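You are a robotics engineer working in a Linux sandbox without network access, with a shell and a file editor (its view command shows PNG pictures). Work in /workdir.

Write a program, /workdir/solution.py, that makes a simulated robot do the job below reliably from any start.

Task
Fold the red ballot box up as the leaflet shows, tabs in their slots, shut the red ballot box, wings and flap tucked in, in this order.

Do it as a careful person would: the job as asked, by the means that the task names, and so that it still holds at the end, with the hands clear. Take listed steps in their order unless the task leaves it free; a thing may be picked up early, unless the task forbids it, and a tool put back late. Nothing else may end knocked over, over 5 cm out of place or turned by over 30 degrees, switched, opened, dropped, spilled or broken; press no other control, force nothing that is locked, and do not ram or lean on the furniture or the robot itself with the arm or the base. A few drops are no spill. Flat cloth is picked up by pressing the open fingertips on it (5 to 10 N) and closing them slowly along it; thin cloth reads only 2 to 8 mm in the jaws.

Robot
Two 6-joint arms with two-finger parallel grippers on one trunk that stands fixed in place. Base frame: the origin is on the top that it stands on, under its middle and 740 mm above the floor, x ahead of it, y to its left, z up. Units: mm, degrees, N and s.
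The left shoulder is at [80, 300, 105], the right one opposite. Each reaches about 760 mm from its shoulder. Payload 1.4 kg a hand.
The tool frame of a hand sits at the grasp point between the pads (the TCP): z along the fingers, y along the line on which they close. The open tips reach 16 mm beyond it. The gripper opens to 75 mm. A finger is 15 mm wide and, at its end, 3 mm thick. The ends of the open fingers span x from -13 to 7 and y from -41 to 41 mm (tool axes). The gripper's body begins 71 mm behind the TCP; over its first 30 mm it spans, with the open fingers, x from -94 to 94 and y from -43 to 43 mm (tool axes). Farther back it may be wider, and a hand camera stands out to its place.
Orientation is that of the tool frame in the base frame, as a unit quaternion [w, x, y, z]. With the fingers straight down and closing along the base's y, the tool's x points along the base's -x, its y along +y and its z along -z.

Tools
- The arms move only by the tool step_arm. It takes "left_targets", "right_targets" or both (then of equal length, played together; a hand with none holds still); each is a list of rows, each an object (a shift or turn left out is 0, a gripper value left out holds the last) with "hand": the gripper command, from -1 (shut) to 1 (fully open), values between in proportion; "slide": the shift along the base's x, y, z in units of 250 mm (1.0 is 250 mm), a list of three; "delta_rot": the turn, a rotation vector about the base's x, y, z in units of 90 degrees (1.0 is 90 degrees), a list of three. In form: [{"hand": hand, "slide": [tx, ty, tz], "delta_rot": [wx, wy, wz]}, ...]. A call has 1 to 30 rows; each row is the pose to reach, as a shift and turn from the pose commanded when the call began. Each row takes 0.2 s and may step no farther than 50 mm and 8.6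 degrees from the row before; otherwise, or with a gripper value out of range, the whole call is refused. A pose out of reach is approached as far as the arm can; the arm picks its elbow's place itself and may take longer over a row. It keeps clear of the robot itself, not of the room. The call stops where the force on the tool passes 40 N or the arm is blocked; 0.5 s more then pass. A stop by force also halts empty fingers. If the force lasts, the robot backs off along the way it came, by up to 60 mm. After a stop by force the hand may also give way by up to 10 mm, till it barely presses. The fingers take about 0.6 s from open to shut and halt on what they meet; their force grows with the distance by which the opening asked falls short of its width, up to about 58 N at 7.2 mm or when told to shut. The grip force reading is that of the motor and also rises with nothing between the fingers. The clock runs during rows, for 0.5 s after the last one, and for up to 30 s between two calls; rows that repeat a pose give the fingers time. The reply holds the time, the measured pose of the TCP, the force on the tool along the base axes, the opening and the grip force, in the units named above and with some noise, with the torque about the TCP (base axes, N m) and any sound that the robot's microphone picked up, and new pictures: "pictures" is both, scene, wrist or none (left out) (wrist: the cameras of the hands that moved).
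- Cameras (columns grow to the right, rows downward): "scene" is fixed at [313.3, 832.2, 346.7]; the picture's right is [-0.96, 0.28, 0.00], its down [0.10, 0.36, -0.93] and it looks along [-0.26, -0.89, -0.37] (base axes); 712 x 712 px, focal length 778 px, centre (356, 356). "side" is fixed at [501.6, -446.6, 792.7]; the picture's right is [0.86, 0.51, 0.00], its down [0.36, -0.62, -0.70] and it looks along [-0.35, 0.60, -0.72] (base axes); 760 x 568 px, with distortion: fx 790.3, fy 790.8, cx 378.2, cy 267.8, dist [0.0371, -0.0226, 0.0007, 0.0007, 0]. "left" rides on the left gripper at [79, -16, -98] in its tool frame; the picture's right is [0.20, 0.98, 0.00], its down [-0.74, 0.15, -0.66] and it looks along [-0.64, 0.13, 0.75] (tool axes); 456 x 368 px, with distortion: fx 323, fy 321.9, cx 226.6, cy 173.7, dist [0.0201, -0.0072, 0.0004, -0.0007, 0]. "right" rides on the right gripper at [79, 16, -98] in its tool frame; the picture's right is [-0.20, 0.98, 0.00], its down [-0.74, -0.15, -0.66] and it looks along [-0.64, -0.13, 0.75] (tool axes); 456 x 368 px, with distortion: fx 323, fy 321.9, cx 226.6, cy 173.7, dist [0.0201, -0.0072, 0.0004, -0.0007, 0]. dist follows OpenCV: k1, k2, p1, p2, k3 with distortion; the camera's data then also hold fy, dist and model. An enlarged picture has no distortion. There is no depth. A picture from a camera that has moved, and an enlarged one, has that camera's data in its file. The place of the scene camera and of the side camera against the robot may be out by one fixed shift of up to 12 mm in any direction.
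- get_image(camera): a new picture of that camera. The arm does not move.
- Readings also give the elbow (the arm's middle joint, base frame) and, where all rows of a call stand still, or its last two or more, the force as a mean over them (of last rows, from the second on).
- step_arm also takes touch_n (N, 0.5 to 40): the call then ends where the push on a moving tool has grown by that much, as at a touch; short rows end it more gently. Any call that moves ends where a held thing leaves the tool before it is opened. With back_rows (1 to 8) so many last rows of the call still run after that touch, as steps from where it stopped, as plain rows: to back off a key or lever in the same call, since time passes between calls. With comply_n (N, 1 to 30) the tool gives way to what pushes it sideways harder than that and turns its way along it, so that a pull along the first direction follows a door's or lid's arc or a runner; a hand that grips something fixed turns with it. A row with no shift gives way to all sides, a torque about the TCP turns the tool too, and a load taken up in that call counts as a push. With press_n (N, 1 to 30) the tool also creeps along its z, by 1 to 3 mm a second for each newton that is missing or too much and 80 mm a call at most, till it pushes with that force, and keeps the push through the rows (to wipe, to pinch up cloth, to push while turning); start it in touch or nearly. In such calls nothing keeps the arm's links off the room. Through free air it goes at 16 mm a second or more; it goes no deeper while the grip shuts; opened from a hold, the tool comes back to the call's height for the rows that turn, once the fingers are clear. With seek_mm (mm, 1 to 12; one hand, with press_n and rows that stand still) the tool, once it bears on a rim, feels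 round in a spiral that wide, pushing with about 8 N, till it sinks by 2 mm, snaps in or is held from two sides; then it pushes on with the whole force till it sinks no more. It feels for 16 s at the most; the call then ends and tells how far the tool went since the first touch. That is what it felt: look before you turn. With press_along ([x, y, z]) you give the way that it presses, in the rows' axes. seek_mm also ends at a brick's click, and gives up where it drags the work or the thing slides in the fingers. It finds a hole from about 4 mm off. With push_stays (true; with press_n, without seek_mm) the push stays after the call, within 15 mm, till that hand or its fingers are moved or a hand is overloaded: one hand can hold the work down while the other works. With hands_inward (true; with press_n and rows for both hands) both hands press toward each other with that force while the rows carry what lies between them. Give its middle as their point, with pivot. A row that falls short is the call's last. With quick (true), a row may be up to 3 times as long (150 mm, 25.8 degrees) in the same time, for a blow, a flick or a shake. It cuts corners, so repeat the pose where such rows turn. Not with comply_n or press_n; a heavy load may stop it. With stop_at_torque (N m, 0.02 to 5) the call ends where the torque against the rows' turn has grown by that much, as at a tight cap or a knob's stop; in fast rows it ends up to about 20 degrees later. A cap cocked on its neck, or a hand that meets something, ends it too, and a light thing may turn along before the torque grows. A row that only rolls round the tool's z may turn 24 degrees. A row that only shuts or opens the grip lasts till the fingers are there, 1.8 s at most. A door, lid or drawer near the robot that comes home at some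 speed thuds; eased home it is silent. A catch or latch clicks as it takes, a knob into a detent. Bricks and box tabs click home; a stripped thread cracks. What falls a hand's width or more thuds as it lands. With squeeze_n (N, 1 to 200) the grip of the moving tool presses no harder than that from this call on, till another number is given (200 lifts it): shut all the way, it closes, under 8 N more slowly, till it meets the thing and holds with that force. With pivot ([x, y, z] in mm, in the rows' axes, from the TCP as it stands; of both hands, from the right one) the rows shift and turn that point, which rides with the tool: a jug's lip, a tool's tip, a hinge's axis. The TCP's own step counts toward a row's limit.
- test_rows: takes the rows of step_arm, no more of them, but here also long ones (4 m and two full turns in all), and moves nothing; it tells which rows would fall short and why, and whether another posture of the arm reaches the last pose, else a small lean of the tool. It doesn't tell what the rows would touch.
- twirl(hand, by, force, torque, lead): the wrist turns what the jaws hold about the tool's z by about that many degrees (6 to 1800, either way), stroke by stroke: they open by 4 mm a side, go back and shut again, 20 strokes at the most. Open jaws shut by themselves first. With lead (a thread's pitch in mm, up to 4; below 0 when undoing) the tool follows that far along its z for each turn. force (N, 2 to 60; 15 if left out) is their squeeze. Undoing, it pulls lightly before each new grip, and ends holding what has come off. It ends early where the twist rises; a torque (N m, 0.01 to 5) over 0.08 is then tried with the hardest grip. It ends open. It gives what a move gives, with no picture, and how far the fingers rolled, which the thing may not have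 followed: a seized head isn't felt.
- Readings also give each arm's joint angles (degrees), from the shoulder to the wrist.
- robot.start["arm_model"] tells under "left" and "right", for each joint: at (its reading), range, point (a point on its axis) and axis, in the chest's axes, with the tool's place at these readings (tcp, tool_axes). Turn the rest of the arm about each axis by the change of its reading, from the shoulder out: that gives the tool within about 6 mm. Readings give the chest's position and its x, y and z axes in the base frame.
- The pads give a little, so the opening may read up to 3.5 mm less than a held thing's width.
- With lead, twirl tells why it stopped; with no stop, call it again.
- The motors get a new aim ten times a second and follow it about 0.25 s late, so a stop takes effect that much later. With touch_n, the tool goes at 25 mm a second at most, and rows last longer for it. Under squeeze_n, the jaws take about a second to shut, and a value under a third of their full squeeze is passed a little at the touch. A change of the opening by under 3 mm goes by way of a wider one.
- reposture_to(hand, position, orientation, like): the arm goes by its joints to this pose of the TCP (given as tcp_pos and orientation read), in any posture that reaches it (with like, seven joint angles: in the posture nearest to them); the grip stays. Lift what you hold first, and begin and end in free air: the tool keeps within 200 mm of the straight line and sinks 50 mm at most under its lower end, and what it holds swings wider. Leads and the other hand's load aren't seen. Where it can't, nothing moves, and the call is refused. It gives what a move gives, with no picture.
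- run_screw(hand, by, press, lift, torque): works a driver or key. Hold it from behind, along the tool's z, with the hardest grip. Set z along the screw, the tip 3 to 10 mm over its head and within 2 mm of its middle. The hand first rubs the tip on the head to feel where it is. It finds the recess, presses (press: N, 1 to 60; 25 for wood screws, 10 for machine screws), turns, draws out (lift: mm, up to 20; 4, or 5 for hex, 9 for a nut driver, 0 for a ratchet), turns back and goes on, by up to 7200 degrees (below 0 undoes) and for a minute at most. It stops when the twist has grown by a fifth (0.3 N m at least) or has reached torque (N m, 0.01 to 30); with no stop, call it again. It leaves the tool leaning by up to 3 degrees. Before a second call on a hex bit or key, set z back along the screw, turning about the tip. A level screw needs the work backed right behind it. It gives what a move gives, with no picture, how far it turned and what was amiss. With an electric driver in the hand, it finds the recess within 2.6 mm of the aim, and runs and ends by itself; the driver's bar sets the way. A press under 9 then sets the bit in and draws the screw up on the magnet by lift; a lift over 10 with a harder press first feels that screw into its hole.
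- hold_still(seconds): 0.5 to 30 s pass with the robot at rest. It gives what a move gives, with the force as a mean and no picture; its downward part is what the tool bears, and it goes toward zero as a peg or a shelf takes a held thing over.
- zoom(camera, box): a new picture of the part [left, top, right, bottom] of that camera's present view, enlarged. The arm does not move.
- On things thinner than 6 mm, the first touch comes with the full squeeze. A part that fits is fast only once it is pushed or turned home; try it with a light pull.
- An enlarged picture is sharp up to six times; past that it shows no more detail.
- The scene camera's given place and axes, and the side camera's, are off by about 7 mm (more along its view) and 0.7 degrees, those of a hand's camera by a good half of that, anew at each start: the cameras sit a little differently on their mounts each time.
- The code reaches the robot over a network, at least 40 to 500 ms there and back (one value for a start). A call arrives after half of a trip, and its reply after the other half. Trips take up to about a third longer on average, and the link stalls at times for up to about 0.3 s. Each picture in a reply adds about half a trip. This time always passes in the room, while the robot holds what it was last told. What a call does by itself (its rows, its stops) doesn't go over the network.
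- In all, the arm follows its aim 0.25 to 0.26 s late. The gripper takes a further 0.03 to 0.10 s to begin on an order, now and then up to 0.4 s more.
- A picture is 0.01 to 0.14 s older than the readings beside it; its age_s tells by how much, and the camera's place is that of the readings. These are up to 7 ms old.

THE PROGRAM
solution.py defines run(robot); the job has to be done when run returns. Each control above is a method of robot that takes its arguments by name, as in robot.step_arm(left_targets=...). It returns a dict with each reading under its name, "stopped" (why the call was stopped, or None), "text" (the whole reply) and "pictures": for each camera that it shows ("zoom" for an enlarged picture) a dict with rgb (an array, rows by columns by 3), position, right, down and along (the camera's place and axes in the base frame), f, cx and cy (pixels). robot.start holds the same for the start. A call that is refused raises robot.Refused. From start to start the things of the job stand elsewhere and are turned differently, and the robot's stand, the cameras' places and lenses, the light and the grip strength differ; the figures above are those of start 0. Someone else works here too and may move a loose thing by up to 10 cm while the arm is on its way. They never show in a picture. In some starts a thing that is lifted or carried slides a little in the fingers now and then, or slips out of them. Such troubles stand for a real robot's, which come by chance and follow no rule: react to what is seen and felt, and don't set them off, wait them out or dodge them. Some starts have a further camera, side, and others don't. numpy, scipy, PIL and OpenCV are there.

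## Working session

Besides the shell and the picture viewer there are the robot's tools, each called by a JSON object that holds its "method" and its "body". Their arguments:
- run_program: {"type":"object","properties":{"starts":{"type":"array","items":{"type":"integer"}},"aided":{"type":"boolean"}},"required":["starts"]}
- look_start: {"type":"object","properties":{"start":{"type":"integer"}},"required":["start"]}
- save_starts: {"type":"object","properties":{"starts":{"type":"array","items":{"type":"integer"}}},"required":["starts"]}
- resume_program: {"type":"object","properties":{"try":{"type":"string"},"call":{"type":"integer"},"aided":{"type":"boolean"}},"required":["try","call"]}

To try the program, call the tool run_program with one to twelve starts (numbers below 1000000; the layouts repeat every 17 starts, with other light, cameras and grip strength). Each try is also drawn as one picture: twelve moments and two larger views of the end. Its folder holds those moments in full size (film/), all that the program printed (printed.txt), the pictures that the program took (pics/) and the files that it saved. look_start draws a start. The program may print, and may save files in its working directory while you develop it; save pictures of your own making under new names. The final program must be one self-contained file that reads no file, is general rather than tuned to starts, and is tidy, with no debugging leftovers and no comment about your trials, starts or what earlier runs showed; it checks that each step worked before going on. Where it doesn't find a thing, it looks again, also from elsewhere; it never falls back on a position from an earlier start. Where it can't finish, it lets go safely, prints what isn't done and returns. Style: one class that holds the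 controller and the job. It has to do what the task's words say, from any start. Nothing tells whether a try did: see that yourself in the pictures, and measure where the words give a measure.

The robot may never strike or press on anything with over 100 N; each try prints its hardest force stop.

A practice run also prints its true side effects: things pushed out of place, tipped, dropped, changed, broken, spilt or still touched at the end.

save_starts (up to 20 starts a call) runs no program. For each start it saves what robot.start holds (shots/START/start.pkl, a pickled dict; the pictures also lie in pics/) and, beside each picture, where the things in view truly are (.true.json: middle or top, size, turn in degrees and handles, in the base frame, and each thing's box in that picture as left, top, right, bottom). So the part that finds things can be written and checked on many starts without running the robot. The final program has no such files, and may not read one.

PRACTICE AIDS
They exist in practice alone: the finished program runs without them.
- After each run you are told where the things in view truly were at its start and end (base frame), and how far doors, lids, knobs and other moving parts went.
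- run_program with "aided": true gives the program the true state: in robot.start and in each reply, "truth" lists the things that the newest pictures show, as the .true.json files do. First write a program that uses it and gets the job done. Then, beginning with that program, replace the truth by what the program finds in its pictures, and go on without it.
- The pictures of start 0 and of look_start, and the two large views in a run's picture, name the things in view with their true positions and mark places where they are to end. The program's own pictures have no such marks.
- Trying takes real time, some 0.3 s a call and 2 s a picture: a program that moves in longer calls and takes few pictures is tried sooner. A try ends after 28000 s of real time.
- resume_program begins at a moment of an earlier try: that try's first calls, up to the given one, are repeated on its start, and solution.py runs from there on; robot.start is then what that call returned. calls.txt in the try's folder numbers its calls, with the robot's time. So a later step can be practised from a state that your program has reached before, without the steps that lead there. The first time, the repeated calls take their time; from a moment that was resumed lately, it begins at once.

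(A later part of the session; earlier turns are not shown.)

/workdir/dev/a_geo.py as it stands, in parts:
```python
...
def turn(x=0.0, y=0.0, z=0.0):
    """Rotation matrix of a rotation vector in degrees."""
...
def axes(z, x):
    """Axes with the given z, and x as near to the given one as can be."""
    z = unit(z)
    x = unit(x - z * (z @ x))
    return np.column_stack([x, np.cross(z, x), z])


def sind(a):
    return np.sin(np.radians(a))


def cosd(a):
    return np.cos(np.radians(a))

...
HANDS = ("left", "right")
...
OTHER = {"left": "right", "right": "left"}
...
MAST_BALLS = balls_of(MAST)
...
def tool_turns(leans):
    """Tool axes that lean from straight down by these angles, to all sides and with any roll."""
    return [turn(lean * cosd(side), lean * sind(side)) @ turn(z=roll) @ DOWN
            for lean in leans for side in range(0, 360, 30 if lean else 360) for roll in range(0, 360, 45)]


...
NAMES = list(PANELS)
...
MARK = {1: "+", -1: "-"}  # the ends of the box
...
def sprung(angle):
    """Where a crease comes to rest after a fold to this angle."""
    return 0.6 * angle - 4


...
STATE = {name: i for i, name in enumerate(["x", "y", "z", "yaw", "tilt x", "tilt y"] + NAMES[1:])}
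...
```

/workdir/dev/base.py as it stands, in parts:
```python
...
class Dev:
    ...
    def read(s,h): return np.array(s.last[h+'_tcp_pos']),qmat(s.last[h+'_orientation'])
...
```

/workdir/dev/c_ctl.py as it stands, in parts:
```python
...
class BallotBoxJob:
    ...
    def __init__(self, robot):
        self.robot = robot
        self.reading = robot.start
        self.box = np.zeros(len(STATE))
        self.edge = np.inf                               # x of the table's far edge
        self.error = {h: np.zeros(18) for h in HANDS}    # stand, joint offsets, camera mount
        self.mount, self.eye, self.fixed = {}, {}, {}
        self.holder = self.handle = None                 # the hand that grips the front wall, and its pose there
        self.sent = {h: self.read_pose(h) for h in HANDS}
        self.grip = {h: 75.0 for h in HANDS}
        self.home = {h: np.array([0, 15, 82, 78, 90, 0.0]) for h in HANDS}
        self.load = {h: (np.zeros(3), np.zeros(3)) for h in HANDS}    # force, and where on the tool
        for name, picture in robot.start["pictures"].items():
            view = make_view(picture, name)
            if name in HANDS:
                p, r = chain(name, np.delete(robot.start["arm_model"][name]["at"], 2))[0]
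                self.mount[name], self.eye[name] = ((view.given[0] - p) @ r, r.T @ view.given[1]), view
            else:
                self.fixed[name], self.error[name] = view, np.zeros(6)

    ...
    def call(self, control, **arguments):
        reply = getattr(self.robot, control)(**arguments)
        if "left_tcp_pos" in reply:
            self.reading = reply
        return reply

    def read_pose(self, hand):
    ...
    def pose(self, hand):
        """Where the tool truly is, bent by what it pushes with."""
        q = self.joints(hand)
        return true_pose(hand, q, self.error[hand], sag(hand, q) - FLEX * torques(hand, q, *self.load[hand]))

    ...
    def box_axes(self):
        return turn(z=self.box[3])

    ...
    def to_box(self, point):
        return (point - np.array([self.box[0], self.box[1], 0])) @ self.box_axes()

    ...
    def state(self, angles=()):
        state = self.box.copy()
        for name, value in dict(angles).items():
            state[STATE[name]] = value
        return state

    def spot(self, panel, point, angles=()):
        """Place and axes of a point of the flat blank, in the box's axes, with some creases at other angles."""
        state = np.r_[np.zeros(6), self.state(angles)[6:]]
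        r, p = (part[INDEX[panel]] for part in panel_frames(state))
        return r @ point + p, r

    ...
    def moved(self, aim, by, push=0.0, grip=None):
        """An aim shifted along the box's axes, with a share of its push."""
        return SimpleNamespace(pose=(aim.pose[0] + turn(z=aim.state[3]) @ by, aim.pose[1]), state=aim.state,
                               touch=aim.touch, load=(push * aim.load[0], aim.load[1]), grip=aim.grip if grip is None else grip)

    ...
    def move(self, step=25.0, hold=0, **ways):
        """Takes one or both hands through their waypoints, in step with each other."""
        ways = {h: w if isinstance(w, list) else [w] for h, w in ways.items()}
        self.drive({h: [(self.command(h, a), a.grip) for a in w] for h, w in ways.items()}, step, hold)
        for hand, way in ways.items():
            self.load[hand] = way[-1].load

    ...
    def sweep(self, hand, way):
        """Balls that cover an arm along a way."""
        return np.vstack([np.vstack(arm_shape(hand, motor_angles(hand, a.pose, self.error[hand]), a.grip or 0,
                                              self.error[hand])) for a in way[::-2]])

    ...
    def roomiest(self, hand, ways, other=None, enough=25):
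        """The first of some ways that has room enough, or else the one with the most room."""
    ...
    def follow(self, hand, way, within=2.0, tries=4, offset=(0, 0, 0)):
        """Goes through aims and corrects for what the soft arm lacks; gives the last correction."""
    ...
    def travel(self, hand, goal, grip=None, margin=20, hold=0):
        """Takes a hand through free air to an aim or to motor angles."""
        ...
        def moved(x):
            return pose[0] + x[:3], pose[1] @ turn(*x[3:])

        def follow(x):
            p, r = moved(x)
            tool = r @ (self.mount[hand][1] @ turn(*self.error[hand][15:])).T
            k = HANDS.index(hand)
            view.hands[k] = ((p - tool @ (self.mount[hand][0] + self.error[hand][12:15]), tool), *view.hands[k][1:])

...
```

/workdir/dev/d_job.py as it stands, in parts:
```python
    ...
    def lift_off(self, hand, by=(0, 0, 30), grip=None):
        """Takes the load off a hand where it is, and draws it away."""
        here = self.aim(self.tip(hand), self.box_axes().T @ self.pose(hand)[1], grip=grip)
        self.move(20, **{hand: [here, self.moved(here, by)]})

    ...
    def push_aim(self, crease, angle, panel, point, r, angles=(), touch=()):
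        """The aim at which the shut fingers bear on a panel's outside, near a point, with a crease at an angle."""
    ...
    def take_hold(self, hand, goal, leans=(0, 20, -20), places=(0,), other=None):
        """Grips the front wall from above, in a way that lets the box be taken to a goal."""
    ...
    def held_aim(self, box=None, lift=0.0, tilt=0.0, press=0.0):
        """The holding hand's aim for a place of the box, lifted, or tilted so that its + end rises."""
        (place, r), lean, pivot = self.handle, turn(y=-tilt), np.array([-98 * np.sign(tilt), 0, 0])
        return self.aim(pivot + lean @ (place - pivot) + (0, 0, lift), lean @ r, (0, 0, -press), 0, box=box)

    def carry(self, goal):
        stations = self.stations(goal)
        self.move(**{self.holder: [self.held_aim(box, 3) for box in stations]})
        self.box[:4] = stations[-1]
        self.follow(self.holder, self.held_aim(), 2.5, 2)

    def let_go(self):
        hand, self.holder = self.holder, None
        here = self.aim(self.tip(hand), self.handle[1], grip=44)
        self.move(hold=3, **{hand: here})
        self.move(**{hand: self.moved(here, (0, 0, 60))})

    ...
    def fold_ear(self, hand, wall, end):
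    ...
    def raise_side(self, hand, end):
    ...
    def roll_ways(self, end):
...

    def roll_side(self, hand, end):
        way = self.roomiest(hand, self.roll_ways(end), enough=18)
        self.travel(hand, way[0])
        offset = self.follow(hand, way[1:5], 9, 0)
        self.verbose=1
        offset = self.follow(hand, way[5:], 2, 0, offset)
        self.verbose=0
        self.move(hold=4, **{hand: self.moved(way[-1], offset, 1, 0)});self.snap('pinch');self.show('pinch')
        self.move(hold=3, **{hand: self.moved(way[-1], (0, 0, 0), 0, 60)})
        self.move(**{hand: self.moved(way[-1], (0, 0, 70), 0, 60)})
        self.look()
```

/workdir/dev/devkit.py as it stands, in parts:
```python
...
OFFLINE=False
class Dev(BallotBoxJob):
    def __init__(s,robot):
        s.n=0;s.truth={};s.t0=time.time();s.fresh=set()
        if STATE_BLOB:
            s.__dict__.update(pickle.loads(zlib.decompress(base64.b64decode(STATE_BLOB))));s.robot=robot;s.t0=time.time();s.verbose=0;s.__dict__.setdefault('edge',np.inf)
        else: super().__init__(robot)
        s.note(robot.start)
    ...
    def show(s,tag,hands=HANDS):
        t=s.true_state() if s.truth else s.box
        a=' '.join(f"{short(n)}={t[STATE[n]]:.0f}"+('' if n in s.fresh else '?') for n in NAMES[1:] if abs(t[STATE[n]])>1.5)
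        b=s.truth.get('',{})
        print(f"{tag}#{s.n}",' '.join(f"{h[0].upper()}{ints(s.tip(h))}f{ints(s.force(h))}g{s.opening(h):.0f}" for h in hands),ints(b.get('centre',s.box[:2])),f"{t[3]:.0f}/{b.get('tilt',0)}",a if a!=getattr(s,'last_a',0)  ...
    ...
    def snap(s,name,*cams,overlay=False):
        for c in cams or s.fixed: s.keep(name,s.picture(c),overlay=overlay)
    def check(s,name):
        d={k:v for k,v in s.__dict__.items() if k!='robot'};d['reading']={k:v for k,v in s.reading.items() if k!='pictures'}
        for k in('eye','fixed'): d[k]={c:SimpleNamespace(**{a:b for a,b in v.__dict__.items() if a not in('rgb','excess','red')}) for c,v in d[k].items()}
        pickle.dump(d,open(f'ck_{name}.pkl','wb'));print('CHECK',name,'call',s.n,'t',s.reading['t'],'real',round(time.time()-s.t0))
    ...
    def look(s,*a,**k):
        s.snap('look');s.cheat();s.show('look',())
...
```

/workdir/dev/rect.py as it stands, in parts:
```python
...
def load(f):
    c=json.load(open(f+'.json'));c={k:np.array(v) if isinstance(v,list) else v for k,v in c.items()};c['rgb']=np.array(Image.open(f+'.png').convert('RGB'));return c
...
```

{"method": "resume_program", "body": {"try": "035_start11", "call": 242, "aided": true}}

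```text
start 11: the program ran to its end; ended at 477 s after 28 calls; force stops 0; side effects: ballot box front is still touched; ballot box left inner is still touched; picture: runs/037_start11/film.png
truly, at the start (base frame, mm): red ballot box middle [186.0, 17.0, 2.0], turned 80.0 degrees; red ballot box right inner wall middle [223.0, 212.0, 2.0], turned to 0.0 degrees (shut 90.0, open 0.0); red ballot box right front ear middle [293.0, 119.0, 2.0], turned to -0.0 degrees (shut 90.0, open 0.0); red ballot box right wall top middle [216.0, 179.0, 2.0], turned to 0.0 degrees (shut 90.0, open 0.0); red ballot box left front ear middle [250.0, -117.0, 2.0], turned to -0.0 degrees (shut 90.0, open 0.0); red ballot box right outer wall middle [210.0, 144.0, 2.0], turned to -0.0 degrees (shut 90.0, open 0.0); red ballot box left inner wall middle [150.0, -179.0, 2.0], turned to 0.0 degrees (shut 90.0, open 0.0); red ballot box left wall top middle [157.0, -146.0, 2.0], turned to 0.0 degrees (shut 90.0, open 0.0); red ballot box left outer wall middle [163.0, -111.0, 2.0], turned to -0.0 degrees (shut 90.0, open 0.0); red ballot box right back ear middle [123.0, 150.0, 2.0], turned to -0.0 degrees (shut 90.0, open 0.0); red ballot box front wall middle [273.0, 1.0, 2.0], turned to 0.0 degrees (shut 90.0, open 0.0); red ballot box left back ear middle [80.0, -86.0, 2.0], turned to 0.0 degrees (shut 90.0, open 0.0); red ballot box right lid wing middle [34.0, 157.0, 2.0], turned to 0.0 degrees (shut 90.0, open 0.0); red ballot box back wall middle [100.0, 32.0, 2.0], turned to -0.0 degrees (shut 90.0, open 0.0)
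truly, at the end (base frame, mm): red ballot box middle [236.0, -33.0, 2.0], turned -109.0 degrees; red ballot box left outer wall middle [268.0, 61.0, 33.0], turned to 89.6 degrees (shut 90.0, open 0.0); red ballot box left inner wall middle [266.0, 54.0, 34.0], turned to 96.7 degrees (shut 90.0, open 0.0); red ballot box left front ear middle [237.0, 68.0, 32.0], turned to 89.5 degrees (shut 90.0, open 0.0); red ballot box left wall top middle [267.0, 57.0, 65.0], turned to 82.6 degrees (shut 90.0, open 0.0); red ballot box left back ear middle [299.0, 46.0, 34.0], turned to 89.6 degrees (shut 90.0, open 0.0); red ballot box front wall middle [183.0, -14.0, 33.0], turned to 89.8 degrees (shut 90.0, open 0.0); red ballot box right front ear middle [143.0, -127.0, 32.0], turned to -1.7 degrees (shut 90.0, open 0.0); red ballot box right outer wall middle [194.0, -156.0, 2.0], turned to 0.8 degrees (shut 90.0, open 0.0); red ballot box left lid wing middle [338.0, 49.0, 119.0], turned to 1.3 degrees (shut 90.0, open 0.0); red ballot box back wall middle [292.0, -52.0, 33.0], turned to 84.9 degrees (shut 90.0, open 0.0); red ballot box right wall top middle [183.0, -189.0, 3.0], turned to 1.1 degrees (shut 90.0, open 0.0); red ballot box right back ear middle [257.0, -166.0, 31.0], turned to -9.5 degrees (shut 90.0, open 0.0); red ballot box lid middle [302.0, -55.0, 119.0], turned to -3.4 degrees (shut 90.0, open 0.0); red ballot box right inner wall middle [171.0, -221.0, 4.0], turned to 0.3 degrees (shut 90.0, open 0.0); red ballot box right lid wing middle [267.0, -160.0, 119.0], turned to -1.0 degrees (shut 90.0, open 0.0)
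truly, parts that move: red ballot box right inner wall turns from 90 (shut) to 0 (open) degrees: 0 at the start, 0 to 0.4 on the way, 0.3 at the end; red ballot box right front ear turns from 90 (shut) to 0 (open) degrees: -0 at the start, -1.7 to -0 on the way, -1.7 at the end; red ballot box right wall top turns from 90 (shut) to 0 (open) degrees: 0 at the start, 0 to 1.1 on the way, 1.1 at the end; red ballot box left front ear turns from 90 (shut) to 0 (open) degrees: -0 at the start, -0 to 90.1 on the way, 89.5 at the end; red ballot box right outer wall turns from 90 (shut) to 0 (open) degrees: -0 at the start, -0 to 0.8 on the way, 0.8 at the end; red ballot box left inner wall turns from 90 (shut) to 0 (open) degrees: 0 at the start, 0 to 104 on the way, 96.7 at the end; red ballot box left wall top turns from 90 (shut) to 0 (open) degrees: 0 at the start, 0 to 98.4 on the way, 82.6 at the end; red ballot box left outer wall turns from 90 (shut) to 0 (open) degrees: -0 at the start, -0 to 90.4 on the way, 89.6 at the end
CHECK straddle call 253 t 456.8 real 28
a#255 L[-94,-1,32]f[-1,-2,11]g12 [236,-31,2] -109/0 F=90 B=85 L=-3 fe+=-2 be+=-10 fe-=90 be-=90 o-=90 t-=70 i-=103
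  lean -1 grip 15.1 [-0.19, -0.01, 0.03] 70.2 103.4
b#258 L[-96,-1,32]f[-1,-2,16]g9 [236,-30,2] -108/0 F=90 B=85 L=-3 fe+=-2 be+=-10 fe-=90 be-=90 o-=90 t-=76 i-=104
  lean 0 grip 32.5 [-0.04, -0.3, -0.03] 76.2 104.0
TEXT 260 ['heard: click, click']
c#261 L[-98,-17,8]f[-5,0,2]g12 [236,-30,2] -108/0 F=90 B=85 L=-3 fe+=-2 be+=-10 fe-=90 be-=90 o-=90 t-=82 i-=98
  lean 6 grip 18.4 [-1.12, 0.33, 0.1] 82.4 98.0
d#263 L[-100,-16,11]f[-10,-2,5]g18 [236,-30,2] -108/0 
  lean 13 grip 33.0 [-2.08, 0.16, -0.24] 82.4 98.0
e#266 L[-102,-15,15]f[-10,-2,7]g26 [236,-33,2] -109/0 F=90 B=85 L=-3 fe+=-2 be+=-10 fe-=90 be-=90 o-=90 t-=83 i-=98
  lean 22 grip 42.2 [-2.27, 0.17, -0.29] 82.6 97.9
f#269 L[-103,-7,29]f[2,1,-0]g31 [236,-33,2] -109/0 F=90 B=85 L=-3 fe+=-2 be+=-10 fe-=90 be-=90 o-=90 t-=83 i-=97
  lean 16 grip 0.2 [-0.01, 0.0, -0.01] 82.6 96.7
```

```bash
cd /workdir; ./v 3 560 'v.*_(a|b|d|f)_left|v.*_(c|f)_side' '037*'
```

```text
/workdir/runs/037_start11 6
```

View /workdir/pics/m.png

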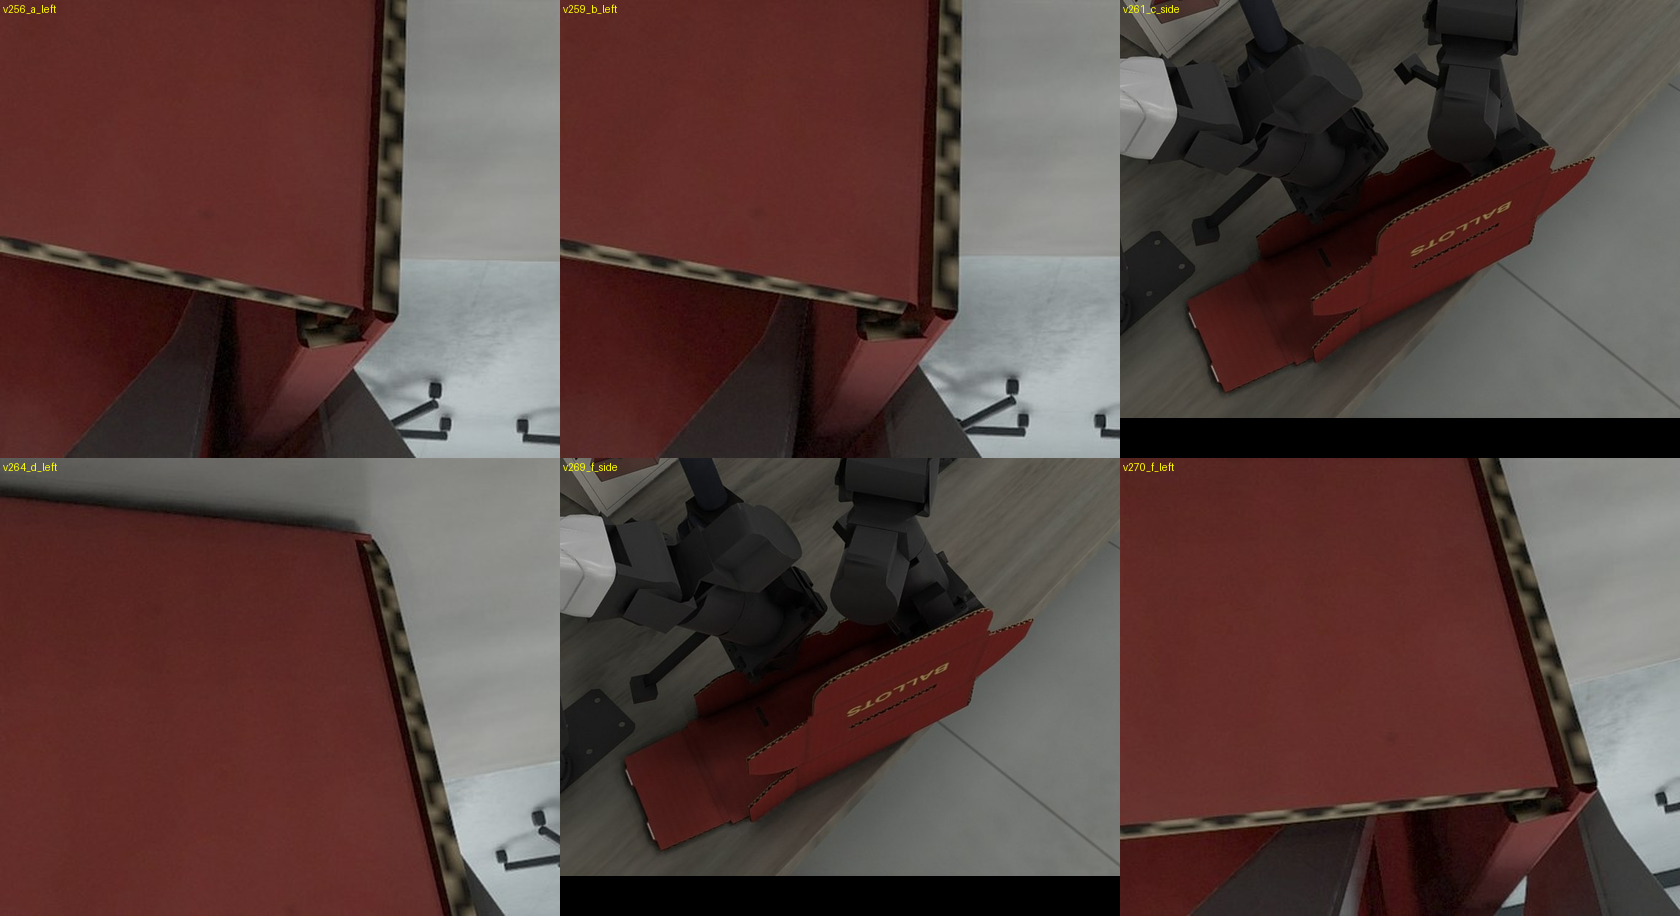

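```bash
cd /workdir
python3 - <<'E'
p='dev/d_job.py';s=open(p).read()
a=s.index("    def roll_side")
s=s[:a]+'''    def roll_side(self, hand, end):
        way = self.roomiest(hand, self.roll_ways(end), enough=18)
        self.travel(hand, way[0])
        offset = self.follow(hand, way[1:5], 9, 0)
        self.follow(hand, way[5:-1], 2, 0, offset)
        self.seat_tabs(hand, end, way[-1])

    def seat_tabs(self, hand, end, last):
        """Pinches the double wall and slides down it, which drags the tabs into their slots."""
        upright, y = self.box_axes().T @ last.pose[1], self.to_box(last.pose[0])[1]

        def aim(lean, grip, z, press):
            return self.aim((89.6 * end, y, z), turn(y=-end * lean) @ upright, (0, 0, -press), grip,
                            (0, -end * np.sign(upright[0, 1]) * (grip + 2) / 2, 0))

        self.clicks = 0
        for step in ((0, 11, 26, 8), (0, 8, 24, 12), (8, 10, 22, 12), (14, 13, 20, 10)):
            self.move(10, hold=4, **{hand: aim(*step)});self.show('seat',[hand])
            if self.clicks >= 2:
                break
        self.move(hold=3, **{hand: aim(0, 40, 20, 0)})
        self.move(**{hand: aim(0, 40, 95, 0)})
        for name, angle in (("outer", 90), ("top", 83), ("inner", 97), ("front ear", 90), ("back ear", 90)):
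            self.box[STATE[name + MARK[end]]] = angle
        self.look()

    # ------------------------------------------------------------ the lid

    def flap_ways(self, end):
        for slant, y in product((0, 15, -15, 30), (256,)):
            way = []
            for angle in np.linspace(self.angle("flap"), 116, 5):
                place, frame = self.spot("flap", (58 * end, y, 0), {"flap": angle})
                way.append(self.aim(place, frame @ axes((-end * cosd(slant), -sind(slant), 0), (0, -1, 0)), grip=0,
                                    angles={"flap": angle}, touch=["flap"]))
            yield [self.moved(way[0], (x * end, 0, 0), grip=60) for x in (45, 0)] + way

    def crease_flap(self, hand, end):
        """Grips the flap from the side and rolls it forward."""
        way = self.roomiest(hand, self.flap_ways(end), enough=18)
        self.travel(hand, way[0])
        offset = self.follow(hand, way[1], 3, 2)
        self.move(hold=3, **{hand: self.moved(way[2], offset)});self.snap('flap','side');self.show('flap')
        self.move(hold=2, **{hand: [self.moved(a, offset) for a in way[3:]]});self.snap('flap');self.show('flap')
        self.move(**{hand: [self.moved(a, offset) for a in way[-2:-4:-1]]})
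        self.move(hold=2, **{hand: self.moved(way[-3], offset, grip=30)})
        self.move(**{hand: self.moved(way[-3], (55 * end, 0, 0), grip=30)})
        self.box[STATE["flap"]] = sprung(108)
        self.look()

    def wing_ways(self, end):
        wing = "wing" + MARK[end]
        origin, lid = self.spot("lid", (0, 0, 0))
        for slant in (65, 75, 55, 85):
            r = lid @ axes((-end * sind(slant), -cosd(slant), 0), (0, 1, 0))
            yield [self.aim(origin + lid @ (x * end, 182, z), r, lid @ (-end * sind(angle), 0, cosd(angle)) * force, grip,
                            (0, np.sign(r[:, 1] @ lid[:, 2]) * grip / 2, 0), {wing: angle}, touch=[wing, "lid"])
                   for x, z, grip, angle, force in ((160, -25, 60, 0, 0), (126, -25, 60, 0, 0), (124, 14, 70, 20, 1),
                                                    (108, 38, 70, 60, 1.8), (88, 45, 70, 90, 2.4), (66, 40, 56, 118, 2.6),
                                                    (50, 30, 38, 142, 1.5), (43, 21, 24, 156, 0), (43, 12, 13, 165, 0))]

    def fold_wing(self, hand, end):
        """Sweeps a wing round with one finger and pinches it onto the lid."""
        way = self.roomiest(hand, self.wing_ways(end), enough=18)
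        self.travel(hand, way[0])
        self.verbose=2
        offset = self.follow(hand, way[1:], 3, 1)
        self.verbose=0
        self.move(**{hand: [self.moved(a, offset) for a in way[-2:-6:-1]] + [self.moved(way[-5], (50 * end, 0, 0))]})
        self.box[STATE["wing" + MARK[end]]] = sprung(165)
        self.look()

    def tuck_ways(self, x):
        """Ways on which a fingertip on the flap steers the lid down and the flap behind the front wall."""
        back, lid, flap = (self.angle(name) for name in ("back", "lid", "flap"))
        stages = [(back + lid - 8, flap - 8, 4, 0), (back + lid, flap, 4, 0), (108, 68, 8, 60), (124, 82, 14, 95), (136, 96, 22, 115),
                  (144, 104, 28, 130), (151, 104, 28, 140), (157, 102, 28, 150)]
        for slant, side, more in product((25, 35, 12, 45), (1, -1), (0, 10)):
            way = []
            for total, angle, lean, moment in stages:
                angles = {"back": 83, "lid": total - 83, "flap": angle}
                r = turn(x=lean + more) @ turn(y=-np.sign(x) * slant) @ axes((0, 0, -1), (side, 0, 0))
                aim, (_, frame) = self.push_aim("flap", angle, "flap", (x, 267), r, angles, ["front"]), self.spot("flap", (0, 0, 0), angles)
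                across = 3.3 * max(0, angle - flap + 8 * (moment > 0)) / 38
                along = (moment - across * (38 + 109 * cosd(angle))) / (109 * sind(angle))
                aim.load = (self.box_axes() @ frame @ (0, along, across), aim.load[1])
                way.append(aim)
            yield way

    def tuck_flap(self, hand, end):
        """Shuts the lid while the other hand presses the box down by the side wall at that end."""
        other = OTHER[hand]
        way = self.roomiest(hand, self.tuck_ways(40 * end), MAST_BALLS, 18)
        pins = ([self.aim((94.6 * end, y, 66), turn(x=slant) @ turn(y=end * lean) @ axes((0, 0, -1), (0, side, 0)), (0, 0, -22), 0,
                          touch=[n + MARK[end] for n in ("outer", "top", "inner", "front ear", "back ear")], angles=angles)
                 for angles in ({}, zip(NAMES[1:], way[-1].state[6:]))]
                for lean, slant, side, y in product((38, 48), (0, 15, -15), (1, -1), (-5,)))
        pin = self.roomiest(other, pins, self.sweep(hand, way), 14)[0]
        self.travel(other, self.moved(pin, (0, 0, 25)))
        offset = self.follow(other, self.moved(pin, (0, 0, 5)), 1.2, 3)
        self.move(8, hold=2, **{other: self.moved(pin, offset - (0, 0, 2), 0.3)})
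        self.move(8, hold=2, **{other: self.moved(pin, offset - (0, 0, 2), 1)});self.snap('pin');self.show('pin')
        self.travel(hand, way[0])
        self.verbose=2
        offset = self.follow(hand, way[1:6], 2.5, 3)
        self.follow(hand, way[6:], 2.5, 1, offset)
        self.verbose=0
        self.lift_off(hand, (0, -35, 25))
        self.box[6:] = way[-1].state[6:]
        self.look();self.check('tucked')
        self.press_lid(hand, end)
        self.lift_off(other, (20 * end, 0, 40))

    def press_lid(self, hand, end):
        ways = ([self.push_aim("lid", total - self.angle("back"), "lid", (0, 205), r, {"flap": 270 - total - 8}, ["flap"])
                 for total in (self.angle("back") + self.angle("lid") - 10, 170, 181)]
                for r in tool_turns((20, 35)))
        way = self.roomiest(hand, ways, enough=20)
        self.travel(hand, way[0])
        self.follow(hand, way[1:], 1.5, 3);self.snap('shut');self.show('shut')
        self.lift_off(hand, (0, 0, 50))
'''
open(p,'w').write(s)
p='dev/c_ctl.py';s=open(p).read()
s=s.replace('''            self.reading = reply
        return reply''','''            self.reading = reply
        self.clicks += "".join(re.findall("heard: .*", reply["text"])).count("click")
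        return reply''').replace("        self.edge = np.inf ","        self.clicks = 0\n        self.edge = np.inf ")
open(p,'w').write(s)
p='dev/devkit.py';s=open(p).read()
s=s.replace("s.__dict__.setdefault('edge',np.inf)","s.__dict__.setdefault('clicks',0)")
open(p,'w').write(s)
E
cat > dev/exp.py <<'E'
def run(robot):
    s=Dev(robot);s.home={h:np.array([0,15,82,78,90,0.]) for h in HANDS}
    way = s.roomiest('left', s.roll_ways(-1), enough=18)
    s.seat_tabs('left',-1,way[-1]);s.check('roll')
    s.travel('left',s.home['left'])
    g=(238,25,-72);s.carry(g);s.let_go();s.travel('right',s.home['right']);s.look()
    s.take_hold('left',g,(38,),(-38,));s.carry(g);s.move(left=s.held_aim(press=4));s.look()
    for w in('front','back'): s.fold_ear('right',w,1)
    s.look();s.check('ears2')
    s.raise_side('right',1);s.look();s.check('side2')
    s.roll_side('right',1);s.check('roll2')
    if not OFFLINE: return
    s.travel('right',s.home['right'])
    g=(238,0,-92);s.carry(g);s.move(left=s.held_aim(press=4));s.look()
    s.crease_flap('right',1);s.fold_wing('right',1)
    s.travel('right',s.home['right']);s.let_go();s.travel('left',s.home['left']);s.look()
    s.take_hold('right',g,(-38,),(38,));s.carry(g);s.move(right=s.held_aim(press=4));s.look()
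    s.fold_wing('left',-1);s.travel('left',s.home['left']);s.let_go();s.travel('right',s.home['right']);s.look()
    s.tuck_flap('left',1)
E
./mk 037_start11 straddle; python3 dev/off.py 2>&1 | tail -32
```

```text
/workdir/runs/037_start11/ck_straddle.pkl call 253
 plan left [117,78,96,46,50,20] z [0,41,-91] x [-0,-91,-41] q [52,1,125,34,100,34] 0.2s
 plan left [86,66,88,238,50,18] z [62,0,-79] x [-79,-0,-62] q [61,-19,146,18,83,-6] 0.0s
 plan right [80,72,162,51,42,17] z [-64,-0,-77] x [77,-0,-64] q [40,-3,132,34,48,-61] 0.4s
 plan right [26,113,195,53,29,14] z [-53,37,-77] x [-85,-27,45] q [29,-0,144,3,60,100] 0.5s
 plan right [86,53,195,108,19,35] z [-76,34,-55] x [-28,-94,-20] q [17,-11,134,25,36,26] 0.1s
 plan right [110,55,96,38,55,22] z [-0,41,-91] x [-0,-91,-41] q [53,-3,128,32,97,34] 0.2s
Traceback (most recent call last):
  File "/workdir/dev/off.py", line 27, in <module>
    G['run'](R())
    ~~~~~~~~^^^^^
  File "<string>", line 1462, in run
  File "<string>", line 1270, in crease_flap
  File "<string>", line 1413, in roomiest
  File "<string>", line 749, in roomiest
Unfinished: the right hand has no room to work
```

```bash
cd /workdir && wc -l dev/*.py && cat dev/exp.py
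```

```text
   373 dev/a_geo.py
   177 dev/b_vis.py
    85 dev/base.py
   449 dev/c_ctl.py
    26 dev/cal1.py
    33 dev/cal2.py
    32 dev/cal3.py
   352 dev/d_job.py
    96 dev/devkit.py
    32 dev/dry.py
    19 dev/exp.py
    15 dev/geo.py
    39 dev/kin.py
    17 dev/mont.py
    27 dev/off.py
    60 dev/old_drag.py
    19 dev/rect.py
     9 dev/t_find.py
   165 dev/vis.py
  2025 total
def run(robot):
    s=Dev(robot);s.home={h:np.array([0,15,82,78,90,0.]) for h in HANDS}
    way = s.roomiest('left', s.roll_ways(-1), enough=18)
    s.seat_tabs('left',-1,way[-1]);s.check('roll')
    s.travel('left',s.home['left'])
    g=(238,25,-72);s.carry(g);s.let_go();s.travel('right',s.home['right']);s.look()
    s.take_hold('left',g,(38,),(-38,));s.carry(g);s.move(left=s.held_aim(press=4));s.look()
    for w in('front','back'): s.fold_ear('right',w,1)
    s.look();s.check('ears2')
    s.raise_side('right',1);s.look();s.check('side2')
    s.roll_side('right',1);s.check('roll2')
    if not OFFLINE: return
    s.travel('right',s.home['right'])
    g=(238,0,-92);s.carry(g);s.move(left=s.held_aim(press=4));s.look()
    s.crease_flap('right',1);s.fold_wing('right',1)
    s.travel('right',s.home['right']);s.let_go();s.travel('left',s.home['left']);s.look()
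    s.take_hold('right',g,(-38,),(38,));s.carry(g);s.move(right=s.held_aim(press=4));s.look()
    s.fold_wing('left',-1);s.travel('left',s.home['left']);s.let_go();s.travel('right',s.home['right']);s.look()
    s.tuck_flap('left',1)
```

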